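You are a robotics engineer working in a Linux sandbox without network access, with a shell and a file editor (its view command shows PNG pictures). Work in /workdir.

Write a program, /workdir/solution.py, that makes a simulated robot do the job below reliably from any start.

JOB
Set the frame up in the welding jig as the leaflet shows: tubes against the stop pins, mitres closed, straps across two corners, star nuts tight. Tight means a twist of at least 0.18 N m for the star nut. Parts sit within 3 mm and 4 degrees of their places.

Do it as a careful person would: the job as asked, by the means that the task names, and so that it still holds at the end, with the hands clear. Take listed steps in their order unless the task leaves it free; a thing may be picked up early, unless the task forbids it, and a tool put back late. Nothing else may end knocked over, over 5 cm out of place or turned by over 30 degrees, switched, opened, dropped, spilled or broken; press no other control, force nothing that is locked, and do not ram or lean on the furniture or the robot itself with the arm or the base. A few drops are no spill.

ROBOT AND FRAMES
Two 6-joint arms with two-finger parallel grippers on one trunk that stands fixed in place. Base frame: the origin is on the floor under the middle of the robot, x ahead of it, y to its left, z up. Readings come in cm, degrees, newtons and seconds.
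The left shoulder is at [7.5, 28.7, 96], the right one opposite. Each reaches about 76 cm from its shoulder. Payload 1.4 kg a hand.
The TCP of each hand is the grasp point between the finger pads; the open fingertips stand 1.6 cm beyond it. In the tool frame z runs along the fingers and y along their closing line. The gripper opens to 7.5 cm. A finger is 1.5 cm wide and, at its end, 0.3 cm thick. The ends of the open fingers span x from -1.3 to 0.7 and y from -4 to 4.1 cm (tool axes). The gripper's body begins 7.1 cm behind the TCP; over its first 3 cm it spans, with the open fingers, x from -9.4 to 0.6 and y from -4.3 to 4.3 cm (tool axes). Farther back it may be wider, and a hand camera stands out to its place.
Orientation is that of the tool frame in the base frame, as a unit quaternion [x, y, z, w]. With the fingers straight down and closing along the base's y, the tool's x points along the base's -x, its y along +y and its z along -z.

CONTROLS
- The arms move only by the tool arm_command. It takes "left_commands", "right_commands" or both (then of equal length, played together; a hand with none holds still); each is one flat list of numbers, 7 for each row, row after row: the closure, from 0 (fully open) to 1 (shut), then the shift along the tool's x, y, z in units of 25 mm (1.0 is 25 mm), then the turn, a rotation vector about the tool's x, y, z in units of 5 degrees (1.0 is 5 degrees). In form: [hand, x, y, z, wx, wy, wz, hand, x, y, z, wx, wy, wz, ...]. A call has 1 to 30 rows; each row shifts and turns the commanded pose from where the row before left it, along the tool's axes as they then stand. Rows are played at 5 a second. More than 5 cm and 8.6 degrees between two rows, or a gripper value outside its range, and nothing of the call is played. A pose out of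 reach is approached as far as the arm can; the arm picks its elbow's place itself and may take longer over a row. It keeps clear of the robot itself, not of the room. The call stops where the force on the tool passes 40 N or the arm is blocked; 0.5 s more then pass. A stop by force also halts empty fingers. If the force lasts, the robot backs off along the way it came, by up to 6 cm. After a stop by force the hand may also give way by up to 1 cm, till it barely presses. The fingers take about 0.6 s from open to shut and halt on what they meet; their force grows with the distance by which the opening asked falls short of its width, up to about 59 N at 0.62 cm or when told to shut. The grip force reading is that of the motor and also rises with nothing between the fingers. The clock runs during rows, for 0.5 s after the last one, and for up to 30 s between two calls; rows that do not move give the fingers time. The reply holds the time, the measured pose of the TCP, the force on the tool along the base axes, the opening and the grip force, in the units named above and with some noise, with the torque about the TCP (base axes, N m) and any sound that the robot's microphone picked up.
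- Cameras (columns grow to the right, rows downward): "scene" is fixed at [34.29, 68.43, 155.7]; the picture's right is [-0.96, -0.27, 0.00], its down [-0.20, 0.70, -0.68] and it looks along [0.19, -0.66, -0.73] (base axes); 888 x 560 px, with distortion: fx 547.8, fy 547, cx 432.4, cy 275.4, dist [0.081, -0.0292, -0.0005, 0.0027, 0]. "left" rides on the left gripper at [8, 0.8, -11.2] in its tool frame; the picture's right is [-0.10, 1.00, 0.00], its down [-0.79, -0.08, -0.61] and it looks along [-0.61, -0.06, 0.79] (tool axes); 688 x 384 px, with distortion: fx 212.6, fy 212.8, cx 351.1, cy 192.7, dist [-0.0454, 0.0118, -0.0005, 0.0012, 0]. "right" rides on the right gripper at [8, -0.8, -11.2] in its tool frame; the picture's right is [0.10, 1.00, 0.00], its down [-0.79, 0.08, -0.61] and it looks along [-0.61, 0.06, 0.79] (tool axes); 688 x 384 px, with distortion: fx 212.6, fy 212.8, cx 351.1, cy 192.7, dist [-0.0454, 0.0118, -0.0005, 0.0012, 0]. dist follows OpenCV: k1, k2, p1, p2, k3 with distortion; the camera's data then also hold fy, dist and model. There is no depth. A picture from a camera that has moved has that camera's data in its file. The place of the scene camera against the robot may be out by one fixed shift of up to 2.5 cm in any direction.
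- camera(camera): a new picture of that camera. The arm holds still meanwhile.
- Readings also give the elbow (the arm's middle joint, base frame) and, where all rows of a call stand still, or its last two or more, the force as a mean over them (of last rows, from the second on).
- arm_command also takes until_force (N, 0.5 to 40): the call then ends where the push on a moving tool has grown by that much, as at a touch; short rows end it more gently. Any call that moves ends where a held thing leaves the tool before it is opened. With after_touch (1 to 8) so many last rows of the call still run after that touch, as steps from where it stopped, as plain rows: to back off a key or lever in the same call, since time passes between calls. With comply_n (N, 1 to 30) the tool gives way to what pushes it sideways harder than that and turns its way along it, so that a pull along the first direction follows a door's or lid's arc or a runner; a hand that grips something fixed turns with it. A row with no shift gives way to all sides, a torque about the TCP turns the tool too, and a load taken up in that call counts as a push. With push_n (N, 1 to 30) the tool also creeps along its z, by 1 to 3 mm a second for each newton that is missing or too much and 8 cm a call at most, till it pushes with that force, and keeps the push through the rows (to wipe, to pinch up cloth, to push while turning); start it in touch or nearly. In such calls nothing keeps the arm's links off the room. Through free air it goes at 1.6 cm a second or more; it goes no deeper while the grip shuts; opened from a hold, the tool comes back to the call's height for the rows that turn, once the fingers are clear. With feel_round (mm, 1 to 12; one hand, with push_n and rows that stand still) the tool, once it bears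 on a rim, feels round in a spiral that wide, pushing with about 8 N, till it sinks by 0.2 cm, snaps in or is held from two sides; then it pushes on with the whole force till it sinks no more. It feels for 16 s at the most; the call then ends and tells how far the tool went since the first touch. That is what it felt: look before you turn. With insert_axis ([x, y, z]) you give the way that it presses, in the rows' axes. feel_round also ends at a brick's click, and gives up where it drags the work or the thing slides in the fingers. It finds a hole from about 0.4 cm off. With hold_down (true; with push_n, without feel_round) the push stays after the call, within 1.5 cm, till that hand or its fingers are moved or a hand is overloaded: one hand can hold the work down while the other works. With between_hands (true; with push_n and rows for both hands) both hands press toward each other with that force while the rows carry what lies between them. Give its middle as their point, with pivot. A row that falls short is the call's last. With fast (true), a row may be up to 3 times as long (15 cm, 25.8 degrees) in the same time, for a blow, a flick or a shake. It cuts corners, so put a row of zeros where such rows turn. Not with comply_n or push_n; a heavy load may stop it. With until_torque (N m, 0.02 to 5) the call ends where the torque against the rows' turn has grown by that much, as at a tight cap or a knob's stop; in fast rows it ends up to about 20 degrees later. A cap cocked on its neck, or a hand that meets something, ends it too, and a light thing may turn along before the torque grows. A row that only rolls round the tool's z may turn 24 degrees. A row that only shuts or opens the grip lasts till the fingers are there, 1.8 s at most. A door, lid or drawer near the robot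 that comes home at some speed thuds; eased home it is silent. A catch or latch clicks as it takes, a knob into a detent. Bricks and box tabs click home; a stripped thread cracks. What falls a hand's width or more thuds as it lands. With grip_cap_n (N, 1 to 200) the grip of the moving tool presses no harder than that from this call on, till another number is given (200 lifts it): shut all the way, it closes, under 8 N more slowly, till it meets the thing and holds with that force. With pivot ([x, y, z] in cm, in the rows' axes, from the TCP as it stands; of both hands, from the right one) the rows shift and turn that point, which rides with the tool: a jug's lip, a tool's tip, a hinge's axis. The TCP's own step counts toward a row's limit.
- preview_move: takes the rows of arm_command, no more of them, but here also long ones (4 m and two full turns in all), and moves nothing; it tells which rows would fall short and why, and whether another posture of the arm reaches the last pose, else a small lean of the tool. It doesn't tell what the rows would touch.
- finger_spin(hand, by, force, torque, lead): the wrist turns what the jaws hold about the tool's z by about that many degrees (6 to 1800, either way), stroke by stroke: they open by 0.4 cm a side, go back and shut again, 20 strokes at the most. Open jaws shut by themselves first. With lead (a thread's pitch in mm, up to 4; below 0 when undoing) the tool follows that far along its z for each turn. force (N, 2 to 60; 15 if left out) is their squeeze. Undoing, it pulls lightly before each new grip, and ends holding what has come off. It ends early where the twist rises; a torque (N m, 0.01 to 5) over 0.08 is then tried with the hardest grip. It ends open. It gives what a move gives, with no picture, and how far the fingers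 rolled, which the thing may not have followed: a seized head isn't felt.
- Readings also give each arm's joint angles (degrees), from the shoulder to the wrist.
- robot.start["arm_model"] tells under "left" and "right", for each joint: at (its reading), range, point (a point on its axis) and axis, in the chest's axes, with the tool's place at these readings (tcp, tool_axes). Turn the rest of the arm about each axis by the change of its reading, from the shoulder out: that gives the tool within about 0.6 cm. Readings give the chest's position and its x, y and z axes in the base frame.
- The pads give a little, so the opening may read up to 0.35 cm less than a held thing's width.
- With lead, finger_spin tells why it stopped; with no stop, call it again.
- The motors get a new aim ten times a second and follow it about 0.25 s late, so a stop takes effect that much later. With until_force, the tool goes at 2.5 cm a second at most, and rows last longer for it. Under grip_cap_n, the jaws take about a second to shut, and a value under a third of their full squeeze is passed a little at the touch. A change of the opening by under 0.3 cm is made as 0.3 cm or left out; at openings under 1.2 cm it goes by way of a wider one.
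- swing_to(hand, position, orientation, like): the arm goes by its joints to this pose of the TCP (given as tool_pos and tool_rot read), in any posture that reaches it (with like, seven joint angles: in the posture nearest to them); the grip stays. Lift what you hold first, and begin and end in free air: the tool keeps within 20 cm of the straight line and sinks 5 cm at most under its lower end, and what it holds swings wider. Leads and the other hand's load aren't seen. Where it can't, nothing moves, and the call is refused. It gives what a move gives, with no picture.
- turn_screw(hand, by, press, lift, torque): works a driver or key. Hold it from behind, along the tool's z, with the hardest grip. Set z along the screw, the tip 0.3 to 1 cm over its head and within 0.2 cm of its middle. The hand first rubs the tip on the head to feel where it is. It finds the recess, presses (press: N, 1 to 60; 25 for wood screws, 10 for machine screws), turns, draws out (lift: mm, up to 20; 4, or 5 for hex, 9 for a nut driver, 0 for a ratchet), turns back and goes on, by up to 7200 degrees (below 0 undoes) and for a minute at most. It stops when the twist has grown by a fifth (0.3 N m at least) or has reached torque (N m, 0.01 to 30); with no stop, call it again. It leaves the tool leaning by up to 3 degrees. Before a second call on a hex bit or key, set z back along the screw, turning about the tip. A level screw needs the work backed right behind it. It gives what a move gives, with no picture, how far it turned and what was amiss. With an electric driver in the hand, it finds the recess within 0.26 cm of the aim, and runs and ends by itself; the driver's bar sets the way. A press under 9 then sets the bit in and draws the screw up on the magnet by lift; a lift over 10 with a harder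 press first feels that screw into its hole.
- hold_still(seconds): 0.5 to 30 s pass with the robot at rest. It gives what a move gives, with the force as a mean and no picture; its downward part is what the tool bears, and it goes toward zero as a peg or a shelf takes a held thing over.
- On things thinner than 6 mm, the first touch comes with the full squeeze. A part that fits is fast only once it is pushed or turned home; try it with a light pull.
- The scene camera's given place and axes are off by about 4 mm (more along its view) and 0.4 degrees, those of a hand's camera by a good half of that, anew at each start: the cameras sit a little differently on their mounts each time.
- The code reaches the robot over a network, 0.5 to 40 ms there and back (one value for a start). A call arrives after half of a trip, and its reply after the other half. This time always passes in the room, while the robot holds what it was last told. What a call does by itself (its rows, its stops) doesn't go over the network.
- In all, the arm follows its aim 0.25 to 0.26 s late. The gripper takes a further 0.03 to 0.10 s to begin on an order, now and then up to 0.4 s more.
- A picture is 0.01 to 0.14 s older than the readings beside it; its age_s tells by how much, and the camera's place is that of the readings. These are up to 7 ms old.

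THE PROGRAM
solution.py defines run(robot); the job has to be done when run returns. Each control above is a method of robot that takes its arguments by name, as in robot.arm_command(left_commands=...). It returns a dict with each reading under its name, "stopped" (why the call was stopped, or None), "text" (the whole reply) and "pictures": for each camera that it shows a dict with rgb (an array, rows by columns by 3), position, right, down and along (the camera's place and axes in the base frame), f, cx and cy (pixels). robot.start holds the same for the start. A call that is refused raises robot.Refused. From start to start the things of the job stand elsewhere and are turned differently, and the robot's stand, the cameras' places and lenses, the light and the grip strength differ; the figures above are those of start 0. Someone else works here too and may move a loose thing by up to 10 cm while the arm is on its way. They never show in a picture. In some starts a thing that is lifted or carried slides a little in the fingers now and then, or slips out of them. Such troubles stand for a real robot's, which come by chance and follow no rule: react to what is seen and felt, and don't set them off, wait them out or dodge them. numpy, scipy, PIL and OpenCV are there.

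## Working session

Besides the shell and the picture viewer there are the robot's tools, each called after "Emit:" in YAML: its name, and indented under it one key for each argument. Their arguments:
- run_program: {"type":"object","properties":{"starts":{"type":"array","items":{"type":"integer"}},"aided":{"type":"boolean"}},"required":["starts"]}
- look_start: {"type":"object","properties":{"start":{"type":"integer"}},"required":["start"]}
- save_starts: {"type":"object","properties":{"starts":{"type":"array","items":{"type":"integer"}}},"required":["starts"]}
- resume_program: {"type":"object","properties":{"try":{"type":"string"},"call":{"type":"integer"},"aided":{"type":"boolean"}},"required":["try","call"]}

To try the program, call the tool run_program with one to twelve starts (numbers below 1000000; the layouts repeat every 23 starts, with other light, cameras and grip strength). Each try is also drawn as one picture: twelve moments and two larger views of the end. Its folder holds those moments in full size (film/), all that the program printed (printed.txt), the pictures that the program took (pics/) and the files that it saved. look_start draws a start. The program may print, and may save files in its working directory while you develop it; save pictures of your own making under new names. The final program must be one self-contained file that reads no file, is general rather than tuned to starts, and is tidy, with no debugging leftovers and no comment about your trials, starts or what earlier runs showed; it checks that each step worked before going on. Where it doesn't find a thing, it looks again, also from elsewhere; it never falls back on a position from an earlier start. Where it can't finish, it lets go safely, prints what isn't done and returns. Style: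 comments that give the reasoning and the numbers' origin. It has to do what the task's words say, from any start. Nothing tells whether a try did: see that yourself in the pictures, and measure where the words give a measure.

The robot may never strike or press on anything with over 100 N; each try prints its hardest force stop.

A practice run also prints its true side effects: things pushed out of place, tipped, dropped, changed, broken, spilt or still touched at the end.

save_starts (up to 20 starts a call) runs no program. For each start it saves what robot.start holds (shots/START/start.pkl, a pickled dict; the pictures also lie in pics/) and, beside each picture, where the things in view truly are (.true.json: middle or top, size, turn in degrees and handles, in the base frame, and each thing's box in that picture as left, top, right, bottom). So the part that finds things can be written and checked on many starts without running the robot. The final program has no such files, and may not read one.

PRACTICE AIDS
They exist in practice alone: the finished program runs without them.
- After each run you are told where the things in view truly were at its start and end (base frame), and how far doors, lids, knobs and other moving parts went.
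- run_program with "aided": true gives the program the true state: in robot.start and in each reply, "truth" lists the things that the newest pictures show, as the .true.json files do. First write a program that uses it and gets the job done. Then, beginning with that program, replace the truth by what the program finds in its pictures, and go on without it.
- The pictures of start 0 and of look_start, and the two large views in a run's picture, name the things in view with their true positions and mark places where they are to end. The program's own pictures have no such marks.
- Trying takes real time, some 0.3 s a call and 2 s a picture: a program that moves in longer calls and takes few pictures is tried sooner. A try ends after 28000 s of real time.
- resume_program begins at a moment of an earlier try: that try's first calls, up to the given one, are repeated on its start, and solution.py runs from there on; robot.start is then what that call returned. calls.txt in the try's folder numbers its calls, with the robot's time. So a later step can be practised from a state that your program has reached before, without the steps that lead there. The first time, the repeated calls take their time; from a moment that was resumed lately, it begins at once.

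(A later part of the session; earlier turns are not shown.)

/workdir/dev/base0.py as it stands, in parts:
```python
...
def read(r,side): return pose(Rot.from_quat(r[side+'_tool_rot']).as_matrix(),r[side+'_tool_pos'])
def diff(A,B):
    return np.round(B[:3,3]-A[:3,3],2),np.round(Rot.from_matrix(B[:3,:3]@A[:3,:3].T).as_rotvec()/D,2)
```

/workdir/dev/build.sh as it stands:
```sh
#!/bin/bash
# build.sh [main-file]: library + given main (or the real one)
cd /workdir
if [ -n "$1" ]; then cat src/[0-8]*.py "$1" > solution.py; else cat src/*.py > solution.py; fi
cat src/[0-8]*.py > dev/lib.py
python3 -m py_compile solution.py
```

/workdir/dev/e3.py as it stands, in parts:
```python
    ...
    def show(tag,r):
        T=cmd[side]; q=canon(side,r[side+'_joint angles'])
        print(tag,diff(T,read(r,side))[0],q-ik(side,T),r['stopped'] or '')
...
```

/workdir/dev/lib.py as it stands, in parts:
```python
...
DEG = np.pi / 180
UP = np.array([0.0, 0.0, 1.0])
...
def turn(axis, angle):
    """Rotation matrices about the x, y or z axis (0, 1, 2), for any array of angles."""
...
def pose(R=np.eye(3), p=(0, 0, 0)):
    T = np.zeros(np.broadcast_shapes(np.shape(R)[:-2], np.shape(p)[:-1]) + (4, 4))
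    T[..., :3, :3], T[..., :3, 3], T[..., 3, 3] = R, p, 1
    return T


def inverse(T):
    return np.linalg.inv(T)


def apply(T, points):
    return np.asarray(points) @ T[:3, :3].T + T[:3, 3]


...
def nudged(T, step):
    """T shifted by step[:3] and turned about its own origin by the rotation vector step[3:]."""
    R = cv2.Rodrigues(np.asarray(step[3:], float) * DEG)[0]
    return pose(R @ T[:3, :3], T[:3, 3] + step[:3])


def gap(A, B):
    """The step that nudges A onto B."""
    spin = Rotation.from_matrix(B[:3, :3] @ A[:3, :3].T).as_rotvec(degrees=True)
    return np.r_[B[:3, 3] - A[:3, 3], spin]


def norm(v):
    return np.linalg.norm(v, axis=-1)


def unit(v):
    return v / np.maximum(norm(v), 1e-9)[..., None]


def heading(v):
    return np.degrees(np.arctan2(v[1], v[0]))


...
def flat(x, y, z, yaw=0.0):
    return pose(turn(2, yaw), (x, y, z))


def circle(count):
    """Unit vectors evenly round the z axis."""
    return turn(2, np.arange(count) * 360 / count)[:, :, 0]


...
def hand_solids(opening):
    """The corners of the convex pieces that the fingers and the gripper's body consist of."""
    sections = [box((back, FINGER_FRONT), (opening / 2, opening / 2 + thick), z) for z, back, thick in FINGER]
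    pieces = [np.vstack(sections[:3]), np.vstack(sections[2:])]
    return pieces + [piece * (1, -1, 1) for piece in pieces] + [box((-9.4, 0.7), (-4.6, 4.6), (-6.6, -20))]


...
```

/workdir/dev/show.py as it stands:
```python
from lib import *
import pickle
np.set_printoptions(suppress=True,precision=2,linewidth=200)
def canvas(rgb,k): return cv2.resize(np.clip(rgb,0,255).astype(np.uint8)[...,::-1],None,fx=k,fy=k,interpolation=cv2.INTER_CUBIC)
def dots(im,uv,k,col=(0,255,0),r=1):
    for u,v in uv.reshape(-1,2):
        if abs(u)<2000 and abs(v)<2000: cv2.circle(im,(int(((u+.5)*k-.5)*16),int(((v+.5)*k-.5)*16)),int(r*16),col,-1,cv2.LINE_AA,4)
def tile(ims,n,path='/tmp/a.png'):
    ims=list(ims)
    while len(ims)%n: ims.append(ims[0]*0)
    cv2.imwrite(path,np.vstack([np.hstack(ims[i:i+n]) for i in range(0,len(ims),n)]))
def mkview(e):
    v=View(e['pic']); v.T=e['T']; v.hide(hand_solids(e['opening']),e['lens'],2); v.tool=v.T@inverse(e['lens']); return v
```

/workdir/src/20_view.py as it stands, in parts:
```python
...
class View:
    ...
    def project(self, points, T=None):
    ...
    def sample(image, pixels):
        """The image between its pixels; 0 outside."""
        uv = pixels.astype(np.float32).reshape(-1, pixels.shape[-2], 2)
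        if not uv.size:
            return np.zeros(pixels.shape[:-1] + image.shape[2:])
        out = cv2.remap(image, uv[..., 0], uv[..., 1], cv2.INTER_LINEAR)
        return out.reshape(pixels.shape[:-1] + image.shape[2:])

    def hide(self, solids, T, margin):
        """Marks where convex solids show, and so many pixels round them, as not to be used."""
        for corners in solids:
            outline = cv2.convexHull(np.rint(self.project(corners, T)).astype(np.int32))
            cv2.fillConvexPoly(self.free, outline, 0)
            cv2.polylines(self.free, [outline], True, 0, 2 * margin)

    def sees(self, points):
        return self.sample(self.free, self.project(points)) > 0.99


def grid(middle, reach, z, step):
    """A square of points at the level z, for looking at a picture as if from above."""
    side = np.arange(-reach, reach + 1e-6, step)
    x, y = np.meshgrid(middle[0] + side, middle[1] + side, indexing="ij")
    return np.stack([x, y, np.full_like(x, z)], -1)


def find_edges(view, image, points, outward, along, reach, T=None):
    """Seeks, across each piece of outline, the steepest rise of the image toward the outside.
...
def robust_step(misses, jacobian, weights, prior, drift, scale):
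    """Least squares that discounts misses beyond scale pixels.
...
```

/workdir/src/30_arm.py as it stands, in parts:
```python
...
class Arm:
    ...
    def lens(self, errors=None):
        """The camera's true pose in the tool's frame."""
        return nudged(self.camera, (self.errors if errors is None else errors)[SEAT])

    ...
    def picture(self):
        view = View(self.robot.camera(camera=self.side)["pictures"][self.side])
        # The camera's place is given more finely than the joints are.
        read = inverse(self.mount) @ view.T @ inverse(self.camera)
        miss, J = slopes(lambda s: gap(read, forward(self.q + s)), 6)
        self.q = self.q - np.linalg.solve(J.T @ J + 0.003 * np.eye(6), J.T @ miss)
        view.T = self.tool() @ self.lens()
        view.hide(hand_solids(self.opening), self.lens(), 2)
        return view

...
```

View /tmp/a.png

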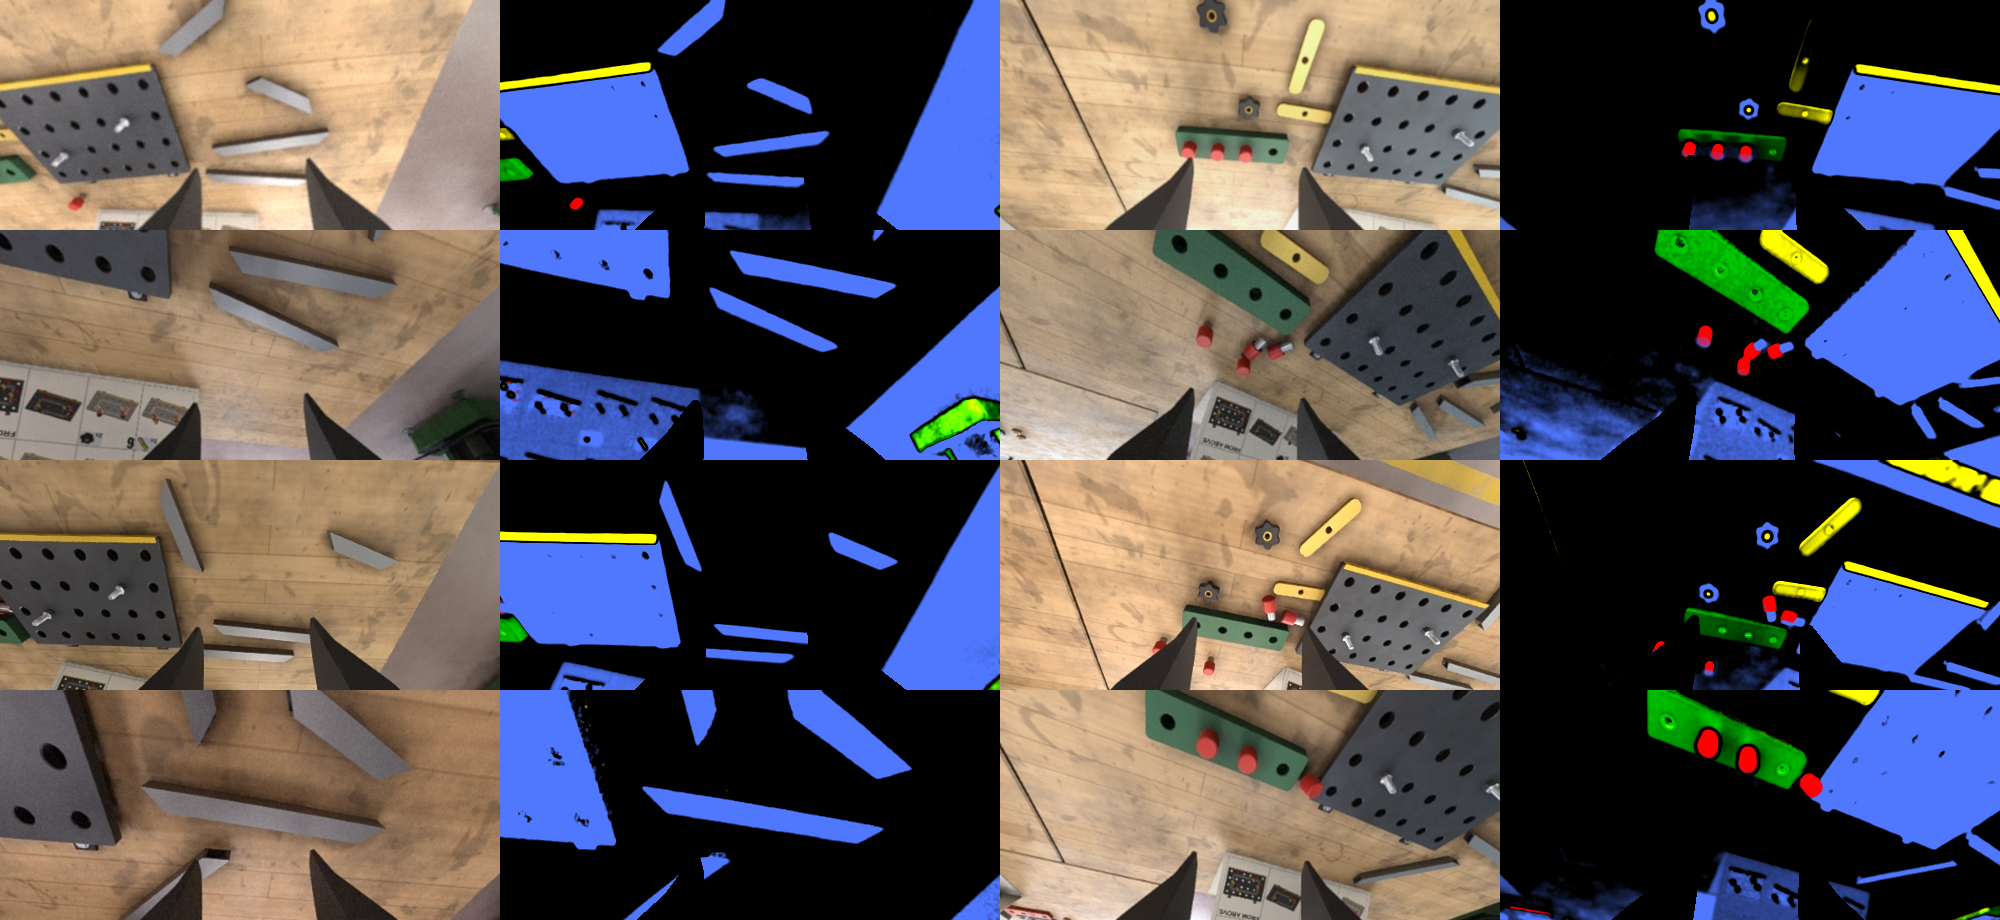

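```bash
cd /workdir; cat > src/10_parts.py <<'E'


# ---------------------------------------------------------------- the jig and its parts

def at_height(outline, z):
    return np.c_[outline, np.full(len(outline), z)]


def planes_round(corners):
    """The faces of the corners' convex hull, as rows of outward normal and offset."""
    return np.unique(ConvexHull(corners).equations.round(4), axis=0)


def rounded(length, width, radius):
    arcs = circle(16)[:, :2].reshape(4, 4, 2)
    arcs = np.concatenate([arcs, np.roll(arcs, -1, 0)[:, :1]], 1)
    middles = np.array([(1, 1), (-1, 1), (-1, -1), (1, -1)]) * (length / 2 - radius, width / 2 - radius)
    return (middles[:, None] + radius * arcs).reshape(-1, 2)


def mitred(length):
    """A tube from above, its long side toward +y."""
    return [(length / 2, 1), (-length / 2, 1), (2 - length / 2, -1), (length / 2 - 2, -1)]


class Prism:
    """An outline in x and y (anticlockwise), drawn out from the height low to high."""

    def __init__(self, corners, low, high):
        corners = np.array(corners, float)[:, :2]
        # Long sides are cut into pieces of 0.5 cm at most: one look at the picture for each.
        self.outline = np.vstack([np.linspace(a, b, int(norm(b - a) / 0.5) + 1, endpoint=False)
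                                  for a, b in zip(corners, np.roll(corners, -1, 0))])
        self.low, self.high = low, high
        self.corners = np.vstack([at_height(corners, low), at_height(corners, high)])
        self.points = np.vstack([at_height(self.outline, low), at_height(self.outline, high)])
        self.planes = planes_round(self.corners)
        after = np.roll(self.outline, -1, 0)
        along = at_height(unit(after - self.outline), 0)
        self.rim = np.stack([at_height((self.outline + after) / 2, high), np.cross(along, UP), along])

    def edges(self, eye):
        """All pieces of edge that face the eye, like rim as (points, outward, along)."""
        middle, normal, along = self.rim
        front, found = ((eye - middle) * normal).sum(1) > 0, []
        for z, way in ((self.high, 1), (self.low, -1)):
            if (eye[2] - z) * way > 0:
                found.append(np.stack([at_height(middle[:, :2], z), normal, along]))
            else:
                found.append(np.stack([at_height(middle[:, :2], z), way * UP + 0 * normal, along])[:, front])
        for z in np.arange(self.low + 0.25, self.high - 0.2, 0.25):
            found.append(np.stack([at_height(self.outline, z), normal + np.roll(normal, 1, 0),
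                                   UP + 0 * normal])[:, front != np.roll(front, 1)])
        return np.concatenate(found, 1)

    def blocks(self, eye, points):
        """Which of the points the prism hides from the eye; its outer 0.5 mm do not count."""
        a = self.planes[:, :3] @ eye + self.planes[:, 3] + 0.05
        b = points @ self.planes[:, :3].T + self.planes[:, 3] + 0.05
        share = a / np.where(a == b, 1e-9, a - b)
        return np.where(a > b, share, 0).max(1, initial=0) < np.where(a > b, 1, share).min(1, initial=1)


class Kind:
    """A sort of thing: its prisms (the first has its colour), and circles on its top."""

    def __init__(self, name, count, tint, prisms, circles=(), period=360):
        self.name, self.count, self.tint, self.prisms, self.period = name, count, tint, prisms, period
        self.top, self.bottom = prisms[0].high, min(prism.low for prism in prisms)
        self.points = np.vstack([prism.points for prism in prisms])
        self.circles = np.concatenate([np.zeros((3, 0, 3))] + [
            np.stack([circle(12) * radius + self.top * UP, circle(12), np.cross(UP, circle(12))])
            for radius in circles], 1)


class Part:
    def __init__(self, kind, T):
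        self.kind, self.T = kind, T

    @property
    def place(self):
        return self.T[:3, 3]

    def hides(self, eye, points):
        back = inverse(self.T)
        return np.any([prism.blocks(apply(back, eye), apply(back, points)) for prism in self.kind.prisms], 0)


# All sizes were measured in the hand cameras' pictures, against the holes' pitch of 5 cm.
TABLE_HEIGHT = 74.0
PLATE_TOP, PLATE_HALF, HOLE_RADIUS = 2.7, (10.0, 15.0), 0.8
STUDS = np.array([(-2.5, 7.5), (2.5, -7.5)])
HOLES = np.array([(x, y, PLATE_TOP) for x in np.arange(-7.5, 8, 5) for y in np.arange(-12.5, 13, 5)
                  if norm(STUDS - (x, y)).min() > 1])
STUD_TOP = PLATE_TOP + 4.7
STAR = circle(36) * (1.65 + 0.25 * np.cos(np.arange(36) * 60 * DEG))[:, None]

PIN = Kind("stop pin", 4, "red", [Prism(circle(24) * 1.24, -1.2, 1.2), Prism(circle(16) * 0.78, -3.2, -1.2)],
           period=15)
LONG = Kind("long tube", 2, "grey", [Prism(mitred(22.35), -1, 1)])
SHORT = Kind("short tube", 2, "grey", [Prism(mitred(12.35), -1, 1)])
STRAP = Kind("strap", 2, "yellow", [Prism(rounded(9.75, 2.15, 0.87), -0.5, 0.5)], [0.48], 180)
NUT = Kind("star nut", 2, "grey", [Prism(STAR, -0.05, 1.05), Prism(circle(12) * 0.9, -1.05, -0.05)], [0.42, 0.7], 60)
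HOLDER = Kind("pin holder", 1, "green", [Prism(rounded(20.8, 5.6, 0.6), -1.2, 1.2)], period=180)
PLATE = Kind("plate", 1, "grey", [Prism(rounded(2 * PLATE_HALF[0], 2 * PLATE_HALF[1], 0.3), 0, PLATE_TOP)])
STUD = Kind("stud", 2, "grey", [Prism(circle(8) * 0.42, PLATE_TOP + 1.3, STUD_TOP),
                                Prism(circle(6) * 0.8, PLATE_TOP, PLATE_TOP + 1.3)])
STUD.points = np.vstack([at_height(circle(8)[:, :2] * 0.42, z) for z in np.arange(STUD_TOP, PLATE_TOP, -0.8)]
                        + [STUD.prisms[1].points])
JIG = [Part(PLATE, pose())] + [Part(STUD, flat(*stud, 0)) for stud in STUDS]
E
cat > src/25_find.py <<'E'


# ---------------------------------------------------------------- seeing the parts

def ramp(value, low, high):
    return np.clip((value - low) / (high - low), 0, 1)


def hues(rgb):
    """Log ratios red/green and green/blue, which light and shade hardly change."""
    return -np.diff(np.log(rgb + 8))


def wood_hue(view):
    """The hues of the bench round the plate: the reference that takes out a camera's colour cast."""
    points = grid((2, 0), (14, 30), 0, 1.0)
    points = points[(abs(points[..., :2]) > np.add(PLATE_HALF, 2)).any(-1) & view.sees(points)]
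    return np.median(hues(view.sample(view.rgb, view.project(points))), 0)


def tint_maps(view, wood):
    """How red, yellow, green and grey each pixel is, from 0 to 1.

    The ramps lie about half way between the wood's hues and those of the parts in glare.
    """
    warm, sunny = np.moveaxis(hues(cv2.GaussianBlur(view.rgb, (0, 0), 0.6)) - wood, -1, 0)
    red, green = ramp(warm, 0.22, 0.45), ramp(-warm, 0.28, 0.42)
    neither = (1 - red) * (1 - green)
    return {"red": red, "green": green, "grey": ramp(-sunny, 0.07, 0.17) * neither,
            "yellow": ramp(sunny - 0.6 * warm, 0.12, 0.24) * ramp(sunny, 0, 0.1) * neither}


def detail(eye, points):
    """Pixels to the cm on a level surface, in its foreshortened direction (the lens has f = 212)."""
    way = eye - points
    return 212 * np.maximum(way[..., 2], 0) / (way ** 2).sum(-1)


def in_sight(view, points, others):
    """Which points show in the picture, hidden neither by the hand nor by other things."""
    seen, eye = view.sees(points), view.T[:3, 3]
    for other in others:
        if seen.any() and norm(other.place - points.mean(0)) < 24:
            seen &= ~other.hides(eye, points)
    return seen


def outline_misses(view, part, others, reach):
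    """Compares a part's edges with a picture: their misses in pixels, slopes and weights.

    Of flat things only the top face counts, as their sides mirror the bench.  An edge counts
    where the part's own colour lies just inside it.
    """
    kind, camera = part.kind, inverse(part.T) @ view.T
    pieces = [prism.edges(camera[:3, 3]) for prism in kind.prisms] if kind is PIN else [kind.prisms[0].rim, kind.circles]
    points, outward, along = np.concatenate(pieces, 1)
    world = apply(part.T, points)
    seen = in_sight(view, world, others + [part] * (kind is PIN))
    if not seen.any():
        return np.zeros(0), np.zeros((0, 6)), np.zeros(0)
    coloured, world = (np.arange(len(points)) < pieces[0].shape[1])[seen], world[seen]
    found, normal, rise = find_edges(view, view.rgb, points[seen], outward[seen], along[seen], reach, camera)
    own = view.sample(view.tints[kind.tint], found - 2 * normal)
    weight = ramp(rise, 1.5, 5) * np.where(coloured, own, 1 - own if kind is PIN else 1)
    misses = ((view.project(world + 0.01 * np.eye(4, 3, -1)[:, None]) - found) * normal).sum(-1)
    slope = (misses[1:] - misses[0]).T / 0.01
    return misses[0], np.c_[slope, np.cross(world - part.place, slope) * DEG], weight


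def freedom(shift, spin, axes=np.eye(3)):
    """The information of a prior with these spreads along and about three axes."""
    A = np.kron(np.eye(2), axes)
    return A @ np.diag(1 / np.r_[shift, spin] ** 2.0) @ A.T


RESTING = freedom((1.5, 1.5, 0.05), (0.3, 0.3, 15))


def fit_part(views, part, others, prior=RESTING, reaches=(6, 4, 2.5, 2)):
    """The part, moved onto its edges in the pictures.

    Its fit is the share of the edges in sight that are found, its seen how many are in sight.
    """
    fitted = Part(part.kind, part.T)
    for reach in reaches:
        misses, J, weights = map(np.concatenate, zip(*(outline_misses(view, fitted, others, reach) for view in views)))
        step, fitted.info, agree = robust_step(misses, J, weights, prior, gap(part.T, fitted.T), reach / 2)
        fitted.T = nudged(fitted.T, step)
    fitted.seen = len(agree)
    fitted.fit = agree.sum() / max(len(agree), 0.4 * len(part.kind.prisms[0].outline))
    return fitted


def from_above(views, tint, points, others):
    """How much of a tint the pictures show at the points, the finer views counting more."""
    total, weights = 0, 1.0
    for view in views:
        uv = view.project(points)
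        free = view.sample(view.free, uv)
        weight = free * np.minimum(detail(view.T[:3, 3], points), 8) ** 2
        shown = view.tints[tint].copy()
        for other in others:            # what is known already must not be found a second time
            if other.kind.tint == tint:
                view.paint(shown, [other.kind.prisms[0].corners], inverse(other.T) @ view.T, 1)
        total, weights = total + weight * view.sample(shown, uv), weights + weight
    return (total / weights).astype(np.float32)


def stencil(outline, step):
    """A filter that gives the mean inside an outline less the mean in a band round it."""
    half = int(norm(outline).max() / step) + 5
    inside = np.zeros((2 * half + 1,) * 2, np.uint8)
    cv2.fillPoly(inside, [np.rint((outline[:, ::-1] / step + half) * 16).astype(np.int32)], 1, shift=4)
    band = cv2.dilate(inside, np.ones((5, 5), np.uint8)) - inside
    inside = cv2.erode(inside, np.ones((3, 3), np.uint8))
    return (inside / inside.sum() - band / band.sum()).astype(np.float32)


def peaks(score, least, count):
    """The cells of a map's highest local maxima."""
    cells = np.argwhere((score == ndimage.maximum_filter(score, 7)) & (score > least))
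    return [tuple(cell) for cell in cells[np.argsort(-score[tuple(cells.T)])[:count]]]


def flat_guesses(views, kind, others, middle, reach, support):
    """Poses at which a flat thing's top face fits its colour in the view from above."""
    points = grid(middle, reach, support + kind.top - kind.bottom, 0.25)
    shown, yaws = from_above(views, kind.tint, points, others), np.arange(0, kind.period, 4)
    outline = at_height(kind.prisms[0].outline, 0)
    scores = np.array([cv2.filter2D(shown, -1, stencil((outline @ turn(2, yaw).T)[:, :2], 0.25),
                                    borderType=cv2.BORDER_CONSTANT) for yaw in yaws])
    return [(flat(*points[cell][:2], support - kind.bottom, yaws[scores[:, cell[0], cell[1]].argmax()] + flip), RESTING)
            for cell in peaks(scores.max(0), 0.35, 3) for flip in ((0, 180) if kind.period == 360 else (0,))]


def pin_guesses(views, others, middle, reach):
    """Poses of a pin under the reddest places: standing, leaning, lying or on its head."""
    lying = [turn(2, yaw) @ turn(1, 90) for yaw in range(0, 360, 30)]
    leaning = [turn(2, yaw) @ turn(1, 30) for yaw in range(0, 360, 60)]
    disc, guesses = stencil(circle(16)[:, :2] * 1.2, 0.25).clip(-0.004), []
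    # The head's height: on the bench, standing on its shank, in the holder, on or in the plate.
    for z, turns in ((1.24, lying + [turn(1, 180)]), (3.2, [np.eye(3)] + leaning), (3.6, [np.eye(3)]),
                     (PLATE_TOP + 1.2, lying + [np.eye(3)])):
        points = grid(middle, reach, z, 0.25)
        score = cv2.filter2D(from_above(views, "red", points, others), -1, disc)
        if z > PLATE_TOP + 1:
            score *= (abs(points[..., :2]) < PLATE_HALF).all(-1)
        for cell in peaks(score, 0.35, 2):
            for R in turns:
                guesses.append((pose(R, points[cell]), RESTING if R[2, 2] < 0.5 or R[2, 2] == 1 else
                                freedom((1.5, 1.5, 0.3), (10, 10, 1))))
    return guesses


def seek(views, kind, others, middle, reach):
    """One more thing of a kind within reach of a middle, beside the others; or None."""
    guesses = (pin_guesses(views, others, middle, reach) if kind is PIN else
               flat_guesses(views, kind, others, middle, reach, 0))
    rough = []
    for T, prior in guesses:
        best = sorted((view for view in views if view.sees(T[None, :3, 3])[0]),
                      key=lambda view: -detail(view.T[:3, 3], T[:3, 3]))[:4]
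        if best:
            rough.append((fit_part(best, Part(kind, T), others, prior, (6, 3)), best, prior))
    rough.sort(key=lambda entry: -entry[0].fit)
    fine = [fit_part(best, part, others, prior, (3, 2, 2)) for part, best, prior in rough[:4]]
    return max((part for part in fine if part.fit > 0.35), key=lambda part: part.fit, default=None)
E
python3 - <<'E'
s=open('/workdir/src/20_view.py').read()
a=s.index("    def hide(self"); b=s.index("    def sees(self")
s=s[:a]+'''    def paint(self, image, solids, T, margin):
        """Blanks an image where convex solids show, and so many pixels round them."""
        for corners in solids:
            outline = cv2.convexHull(np.rint(self.project(corners, T)).astype(np.int32))
            cv2.fillConvexPoly(image, outline, 0)
            cv2.polylines(image, [outline], True, 0, 2 * margin)

'''+s[b:]
s=s.replace('''    """A square of points at the level z, for looking at a picture as if from above."""
    side = np.arange(-reach, reach + 1e-6, step)
    x, y = np.meshgrid(middle[0] + side, middle[1] + side, indexing="ij")
''','''    """A field of points at the level z, for looking at a picture as if from above."""
    x, y = np.meshgrid(*(m + np.arange(-r, r + 1e-6, step) for m, r in zip(middle, np.broadcast_to(reach, 2))),
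                       indexing="ij")
''')
open('/workdir/src/20_view.py','w').write(s)
s=open('/workdir/src/30_arm.py').read()
s=s.replace("view.hide(hand_solids(self.opening), self.lens(), 2)","view.paint(view.free, hand_solids(self.opening), self.lens(), 2)")
open('/workdir/src/30_arm.py','w').write(s)
s=open('/workdir/dev/show.py').read()
s=s.replace("v.hide(hand_solids(e['opening']),e['lens'],2)","v.paint(v.free,hand_solids(e['opening']),e['lens'],2)")
open('/workdir/dev/show.py','w').write(s)
E
cat > dev/c4.py <<'E'
from show import *
import time,sys
def load(run):
    truth,log=pickle.load(open(f'../runs/{run}/log.pkl','rb'))
    wood={}; V=[]
    for e in log:
        if 'pic' not in e: continue
        v=mkview(e); wood.setdefault(e['side'],wood_hue(v)); v.tints=tint_maps(v,wood[e['side']]); v.e=e; V.append(v)
    return truth,{e['side']:e['W'] for e in log if e['tag']=='W'},V
def findall(V,W,truth,verbose=True):
    parts=[]
    for kind in (HOLDER,LONG,SHORT,STRAP,NUT,PIN):
        for k in range(kind.count+1):
            t0=time.time(); p=seek(V,kind,JIG+parts,(5,0),(27,55))
            if p is None: 
                if verbose: print(kind.name,'none',round(time.time()-t0,1))
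                break
            if k<kind.count: parts.append(p)
            side='left' if p.place[1]>0 else 'right'
            c=apply(inverse(W[side]),apply(p.T,(0,0,-1.0 if kind is PIN else 0)))
            t=min(truth.values(),key=lambda t:norm(c[:2]-t['centre'][:2]))
            if verbose: print(kind.name,'EXTRA' if k==kind.count else '',p.place,f'fit {p.fit:.2f} seen {p.seen} tilt {np.degrees(np.arccos(p.T[2,2])):.0f} yaw {heading(p.T[:3,0])-heading(W[side][:3,0]):.0f}',round(time.time()-t0,1),'|',t['name'][:9],c[:2]-t['centre'][:2],t['tilt'],t['yaw'])
    return parts
if __name__=='__main__':
  for run in sys.argv[1:]:
    truth,W,V=load(run); print('==',run)
    findall([v for v in V if v.e['tag'] in('anchor','calib','survey')],W,truth)
E
dev/build.sh dev/e9.py; cd dev; python3 c4.py 009_start0 013_start6 013_start8 013_start20
```

```text
== 009_start0
pin holder  [  6.1  -31.65   1.27] fit 0.51 seen 407 tilt 0 yaw 91 0.3 | stop pin  [-0.01 -0.65] 0 -88.0
pin holder none 0.2
long tube  [-21.51  27.32   1.  ] fit 0.50 seen 94 tilt 0 yaw -90 0.4 | short mit [-8.41  4.92] 0 -64.0
long tube  [ 5.59 31.59  1.03] fit 0.85 seen 343 tilt 1 yaw 94 0.4 | long mitr [-0.23 -0.45] 0 -87.0
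long tube none 0.4
short tube  [-3.57 33.93  1.25] fit 0.87 seen 205 tilt 0 yaw -117 0.5 | short mit [-0.29 -0.63] 0 63.0
short tube  [-13.33  21.96   1.1 ] fit 0.84 seen 190 tilt 0 yaw 116 0.5 | short mit [-0.22 -0.42] 0 -64.0
short tube none 0.4
strap  [ -9.6  -21.81   0.62] fit 0.84 seen 243 tilt 0 yaw 174 0.2 | corner st [ 0.09 -0.44] 0 174.0
strap  [ -1.58 -19.55   0.62] fit 0.84 seen 206 tilt 0 yaw 86 0.3 | corner st [ 0.13 -0.56] 0 -93.0
strap none 0.2
star nut  [-13.42 -35.24   1.1 ] fit 0.44 seen 176 tilt 0 yaw 11 0.2 | star nut [-0.07 -0.53] 0 10.0
star nut  [ -1.66 -29.28   1.11] fit 0.43 seen 219 tilt 0 yaw -0 0.2 | star nut [ 0.06 -0.59] 0 119.0
star nut none 0.2
stop pin  [  6.38 -39.51   3.75] fit 0.73 seen 146 tilt 2 yaw 63 0.7 | red stop  [-0.   -0.76] 0 -88.0
stop pin  [  6.22 -34.29   3.81] fit 0.76 seen 155 tilt 2 yaw 0 0.9 | red stop  [ 0.01 -0.73] 0 -88.0
stop pin  [  6.11 -29.07   3.78] fit 0.75 seen 186 tilt 1 yaw 1 0.9 | red stop  [ 0.14 -0.69] 0 -88.0
stop pin  [ 15.72 -14.64   3.42] fit 0.66 seen 239 tilt 1 yaw 60 0.6 | red stop  [ 0.21 -0.75] 0 -127.0
stop pin none 0.2
== 013_start6
pin holder  [  7.58 -28.62   1.12] fit 0.80 seen 417 tilt 0 yaw 90 0.2 | stop pin  [-2.46 -0.21] 0 -90.0
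pin holder none 0.2
long tube  [ 3.33 32.88  1.23] fit 0.87 seen 372 tilt 0 yaw 95 0.4 | long mitr [1.41 0.66] 0 -86.0
long tube  [10.73 30.49  1.2 ] fit 0.79 seen 322 tilt 0 yaw 80 0.4 | long mitr [1.44 0.78] 0 -101.0
long tube EXTRA [-20.39 -34.34   1.  ] fit 0.40 seen 94 tilt 0 yaw 90 0.4 | star nut [-9.76  4.62] 0 -44.0
short tube  [-5.21 22.72  1.17] fit 0.87 seen 183 tilt 0 yaw -41 0.5 | short mit [1.63 0.57] 0 138.0
short tube  [-7.41 35.84  1.21] fit 0.77 seen 179 tilt 0 yaw -153 0.5 | short mit [1.43 0.55] 0 25.0
short tube none 0.4
strap  [ -7.94 -28.65   0.55] fit 0.90 seen 171 tilt 0 yaw 62 0.2 | corner st [-2.48 -0.15] 0 -118.0
strap  [  1.71 -23.9    0.51] fit 0.87 seen 230 tilt 0 yaw 94 0.3 | corner st [-2.51 -0.16] 0 -86.0
strap EXTRA [-9.34  9.43  0.59] fit 0.44 seen 74 tilt 0 yaw 91 0.3 | short mit [ -2.29 -12.79] 0 138.0
star nut none 0.2
stop pin  [ 16.97 -29.33   3.5 ] fit 0.65 seen 260 tilt 0 yaw -1 0.8 | red stop  [-2.56 -0.29] 0 169.0
stop pin  [ 19.18 -20.93   3.4 ] fit 0.58 seen 268 tilt 1 yaw 179 0.9 | red stop  [ 1.21 -0.62] 90 83.0
stop pin  [ 16.46 -20.76   1.38] fit 0.51 seen 340 tilt 90 yaw -11 1.0 | red stop  [-2.53 -0.29] 90 83.0
stop pin  [ 14.35 -17.31   1.33] fit 0.50 seen 337 tilt 90 yaw -26 0.7 | red stop  [-2.51 -0.28] 90 -117.0
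stop pin none 0.3
== 013_start8
pin holder  [  7.52 -28.7    1.26] fit 0.87 seen 379 tilt 0 yaw 91 0.2 | stop pin  [-0.79  0.23] 0 -90.0
pin holder none 0.2
long tube  [ 6.69 32.74  0.98] fit 0.91 seen 358 tilt 0 yaw 85 0.4 | long mitr [ 0.09 -0.1 ] 0 -95.0
long tube  [12.29 26.91  0.91] fit 0.90 seen 343 tilt 0 yaw 87 0.4 | long mitr [ 0.2  -0.02] 0 -93.0
long tube EXTRA [-22.39 -28.26   1.  ] fit 0.37 seen 94 tilt 0 yaw 90 0.4 | star nut [-12.51  -0.69] 0 78.0
short tube  [-8.69 45.1   1.15] fit 0.90 seen 212 tilt 0 yaw 73 0.5 | short mit [-0.12 -0.08] 0 -107.0
short tube  [-10.56  18.04   1.18] fit 0.88 seen 200 tilt 0 yaw 16 0.5 | short mit [-0.01 -0.16] 0 -164.0
short tube EXTRA [-22.39 -23.3    1.  ] fit 0.37 seen 54 tilt 0 yaw 91 0.4 | corner st [-9.74 -4.43] 0 -31.0
strap  [ -3.13 -18.98   0.58] fit 0.92 seen 203 tilt 0 yaw 95 0.3 | corner st [-0.93  0.16] 0 -85.0
strap  [-13.47 -18.84   0.63] fit 0.90 seen 214 tilt 0 yaw 149 0.3 | corner st [-0.87  0.11] 0 -31.0
strap none 0.3
star nut none 0.2
stop pin  [ 18.46 -32.71   3.31] fit 0.77 seen 271 tilt 0 yaw 11 0.8 | red stop  [-0.71  0.3 ] 0 -146.0
stop pin  [ 14.94 -43.55   3.24] fit 0.75 seen 248 tilt 0 yaw -17 0.9 | red stop  [-0.54  0.14] 0 124.0
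stop pin  [  2.33 -19.34   1.33] fit 0.69 seen 288 tilt 90 yaw 0 0.9 | red stop  [-0.88  0.24] 90 174.0
stop pin  [  0.38 -23.78   1.38] fit 0.64 seen 240 tilt 90 yaw -147 0.8 | red stop  [-0.87  0.22] 90 -65.0
stop pin none 0.3
== 013_start20
pin holder  [  7.58 -28.63   1.19] fit 0.70 seen 371 tilt 0 yaw 90 0.2 | stop pin  [ 0.62 -0.73] 0 -90.0
pin holder none 0.2
long tube  [18.06 17.34  1.2 ] fit 0.91 seen 343 tilt 0 yaw -44 0.5 | long mitr [0.06 0.91] 0 135.0
long tube  [ 6.2  29.42  1.  ] fit 0.80 seen 332 tilt 0 yaw 87 0.4 | long mitr [-0.01  0.69] 0 -94.0
long tube EXTRA [-7.53 21.93  1.21] fit 0.47 seen 307 tilt 0 yaw 16 0.4 | short mit [-2.5  -0.24] 0 15.0
short tube  [-5.06 22.58  1.22] fit 0.89 seen 196 tilt 0 yaw -164 0.5 | short mit [-0.04  0.45] 0 15.0
short tube  [-0.71 34.21  1.21] fit 0.72 seen 202 tilt 0 yaw 68 0.5 | short mit [-0.19  0.56] 0 -113.0
short tube none 0.5
strap  [-11.29 -21.56   0.61] fit 0.90 seen 192 tilt 0 yaw 36 0.2 | corner st [ 0.61 -0.51] 0 36.0
strap  [ -3.01 -19.66   0.59] fit 0.90 seen 219 tilt 0 yaw 97 0.3 | corner st [ 0.61 -0.57] 0 -82.0
strap EXTRA [-9.66  9.91  0.56] fit 0.43 seen 93 tilt 0 yaw 91 0.2 | short mit [ -4.44 -12.3 ] 0 15.0
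star nut  [ -0.21 -29.81   1.02] fit 0.52 seen 240 tilt 0 yaw 32 0.1 | star nut [ 0.62 -0.75] 0 93.0
star nut  [ -8.83 -39.69   1.05] fit 0.44 seen 180 tilt 0 yaw 39 0.1 | star nut [ 0.52 -0.76] 0 -141.0
star nut none 0.1
stop pin  [  7.58 -31.23   3.76] fit 0.71 seen 205 tilt 1 yaw 1 1.1 | red stop  [ 0.59 -0.73] 0 -90.0
stop pin  [  1.15 -46.31   3.22] fit 0.70 seen 269 tilt 0 yaw -15 1.2 | red stop  [ 0.45 -0.76] 0 -165.0
stop pin  [  7.68 -16.13   3.3 ] fit 0.68 seen 246 tilt 26 yaw 52 1.2 | red stop  [ 0.6  -0.77] 27 37.0
stop pin  [  7.53 -26.08   3.81] fit 0.61 seen 203 tilt 3 yaw -62 0.7 | red stop  [ 0.56 -0.74] 0 -90.0
stop pin none 0.3
```

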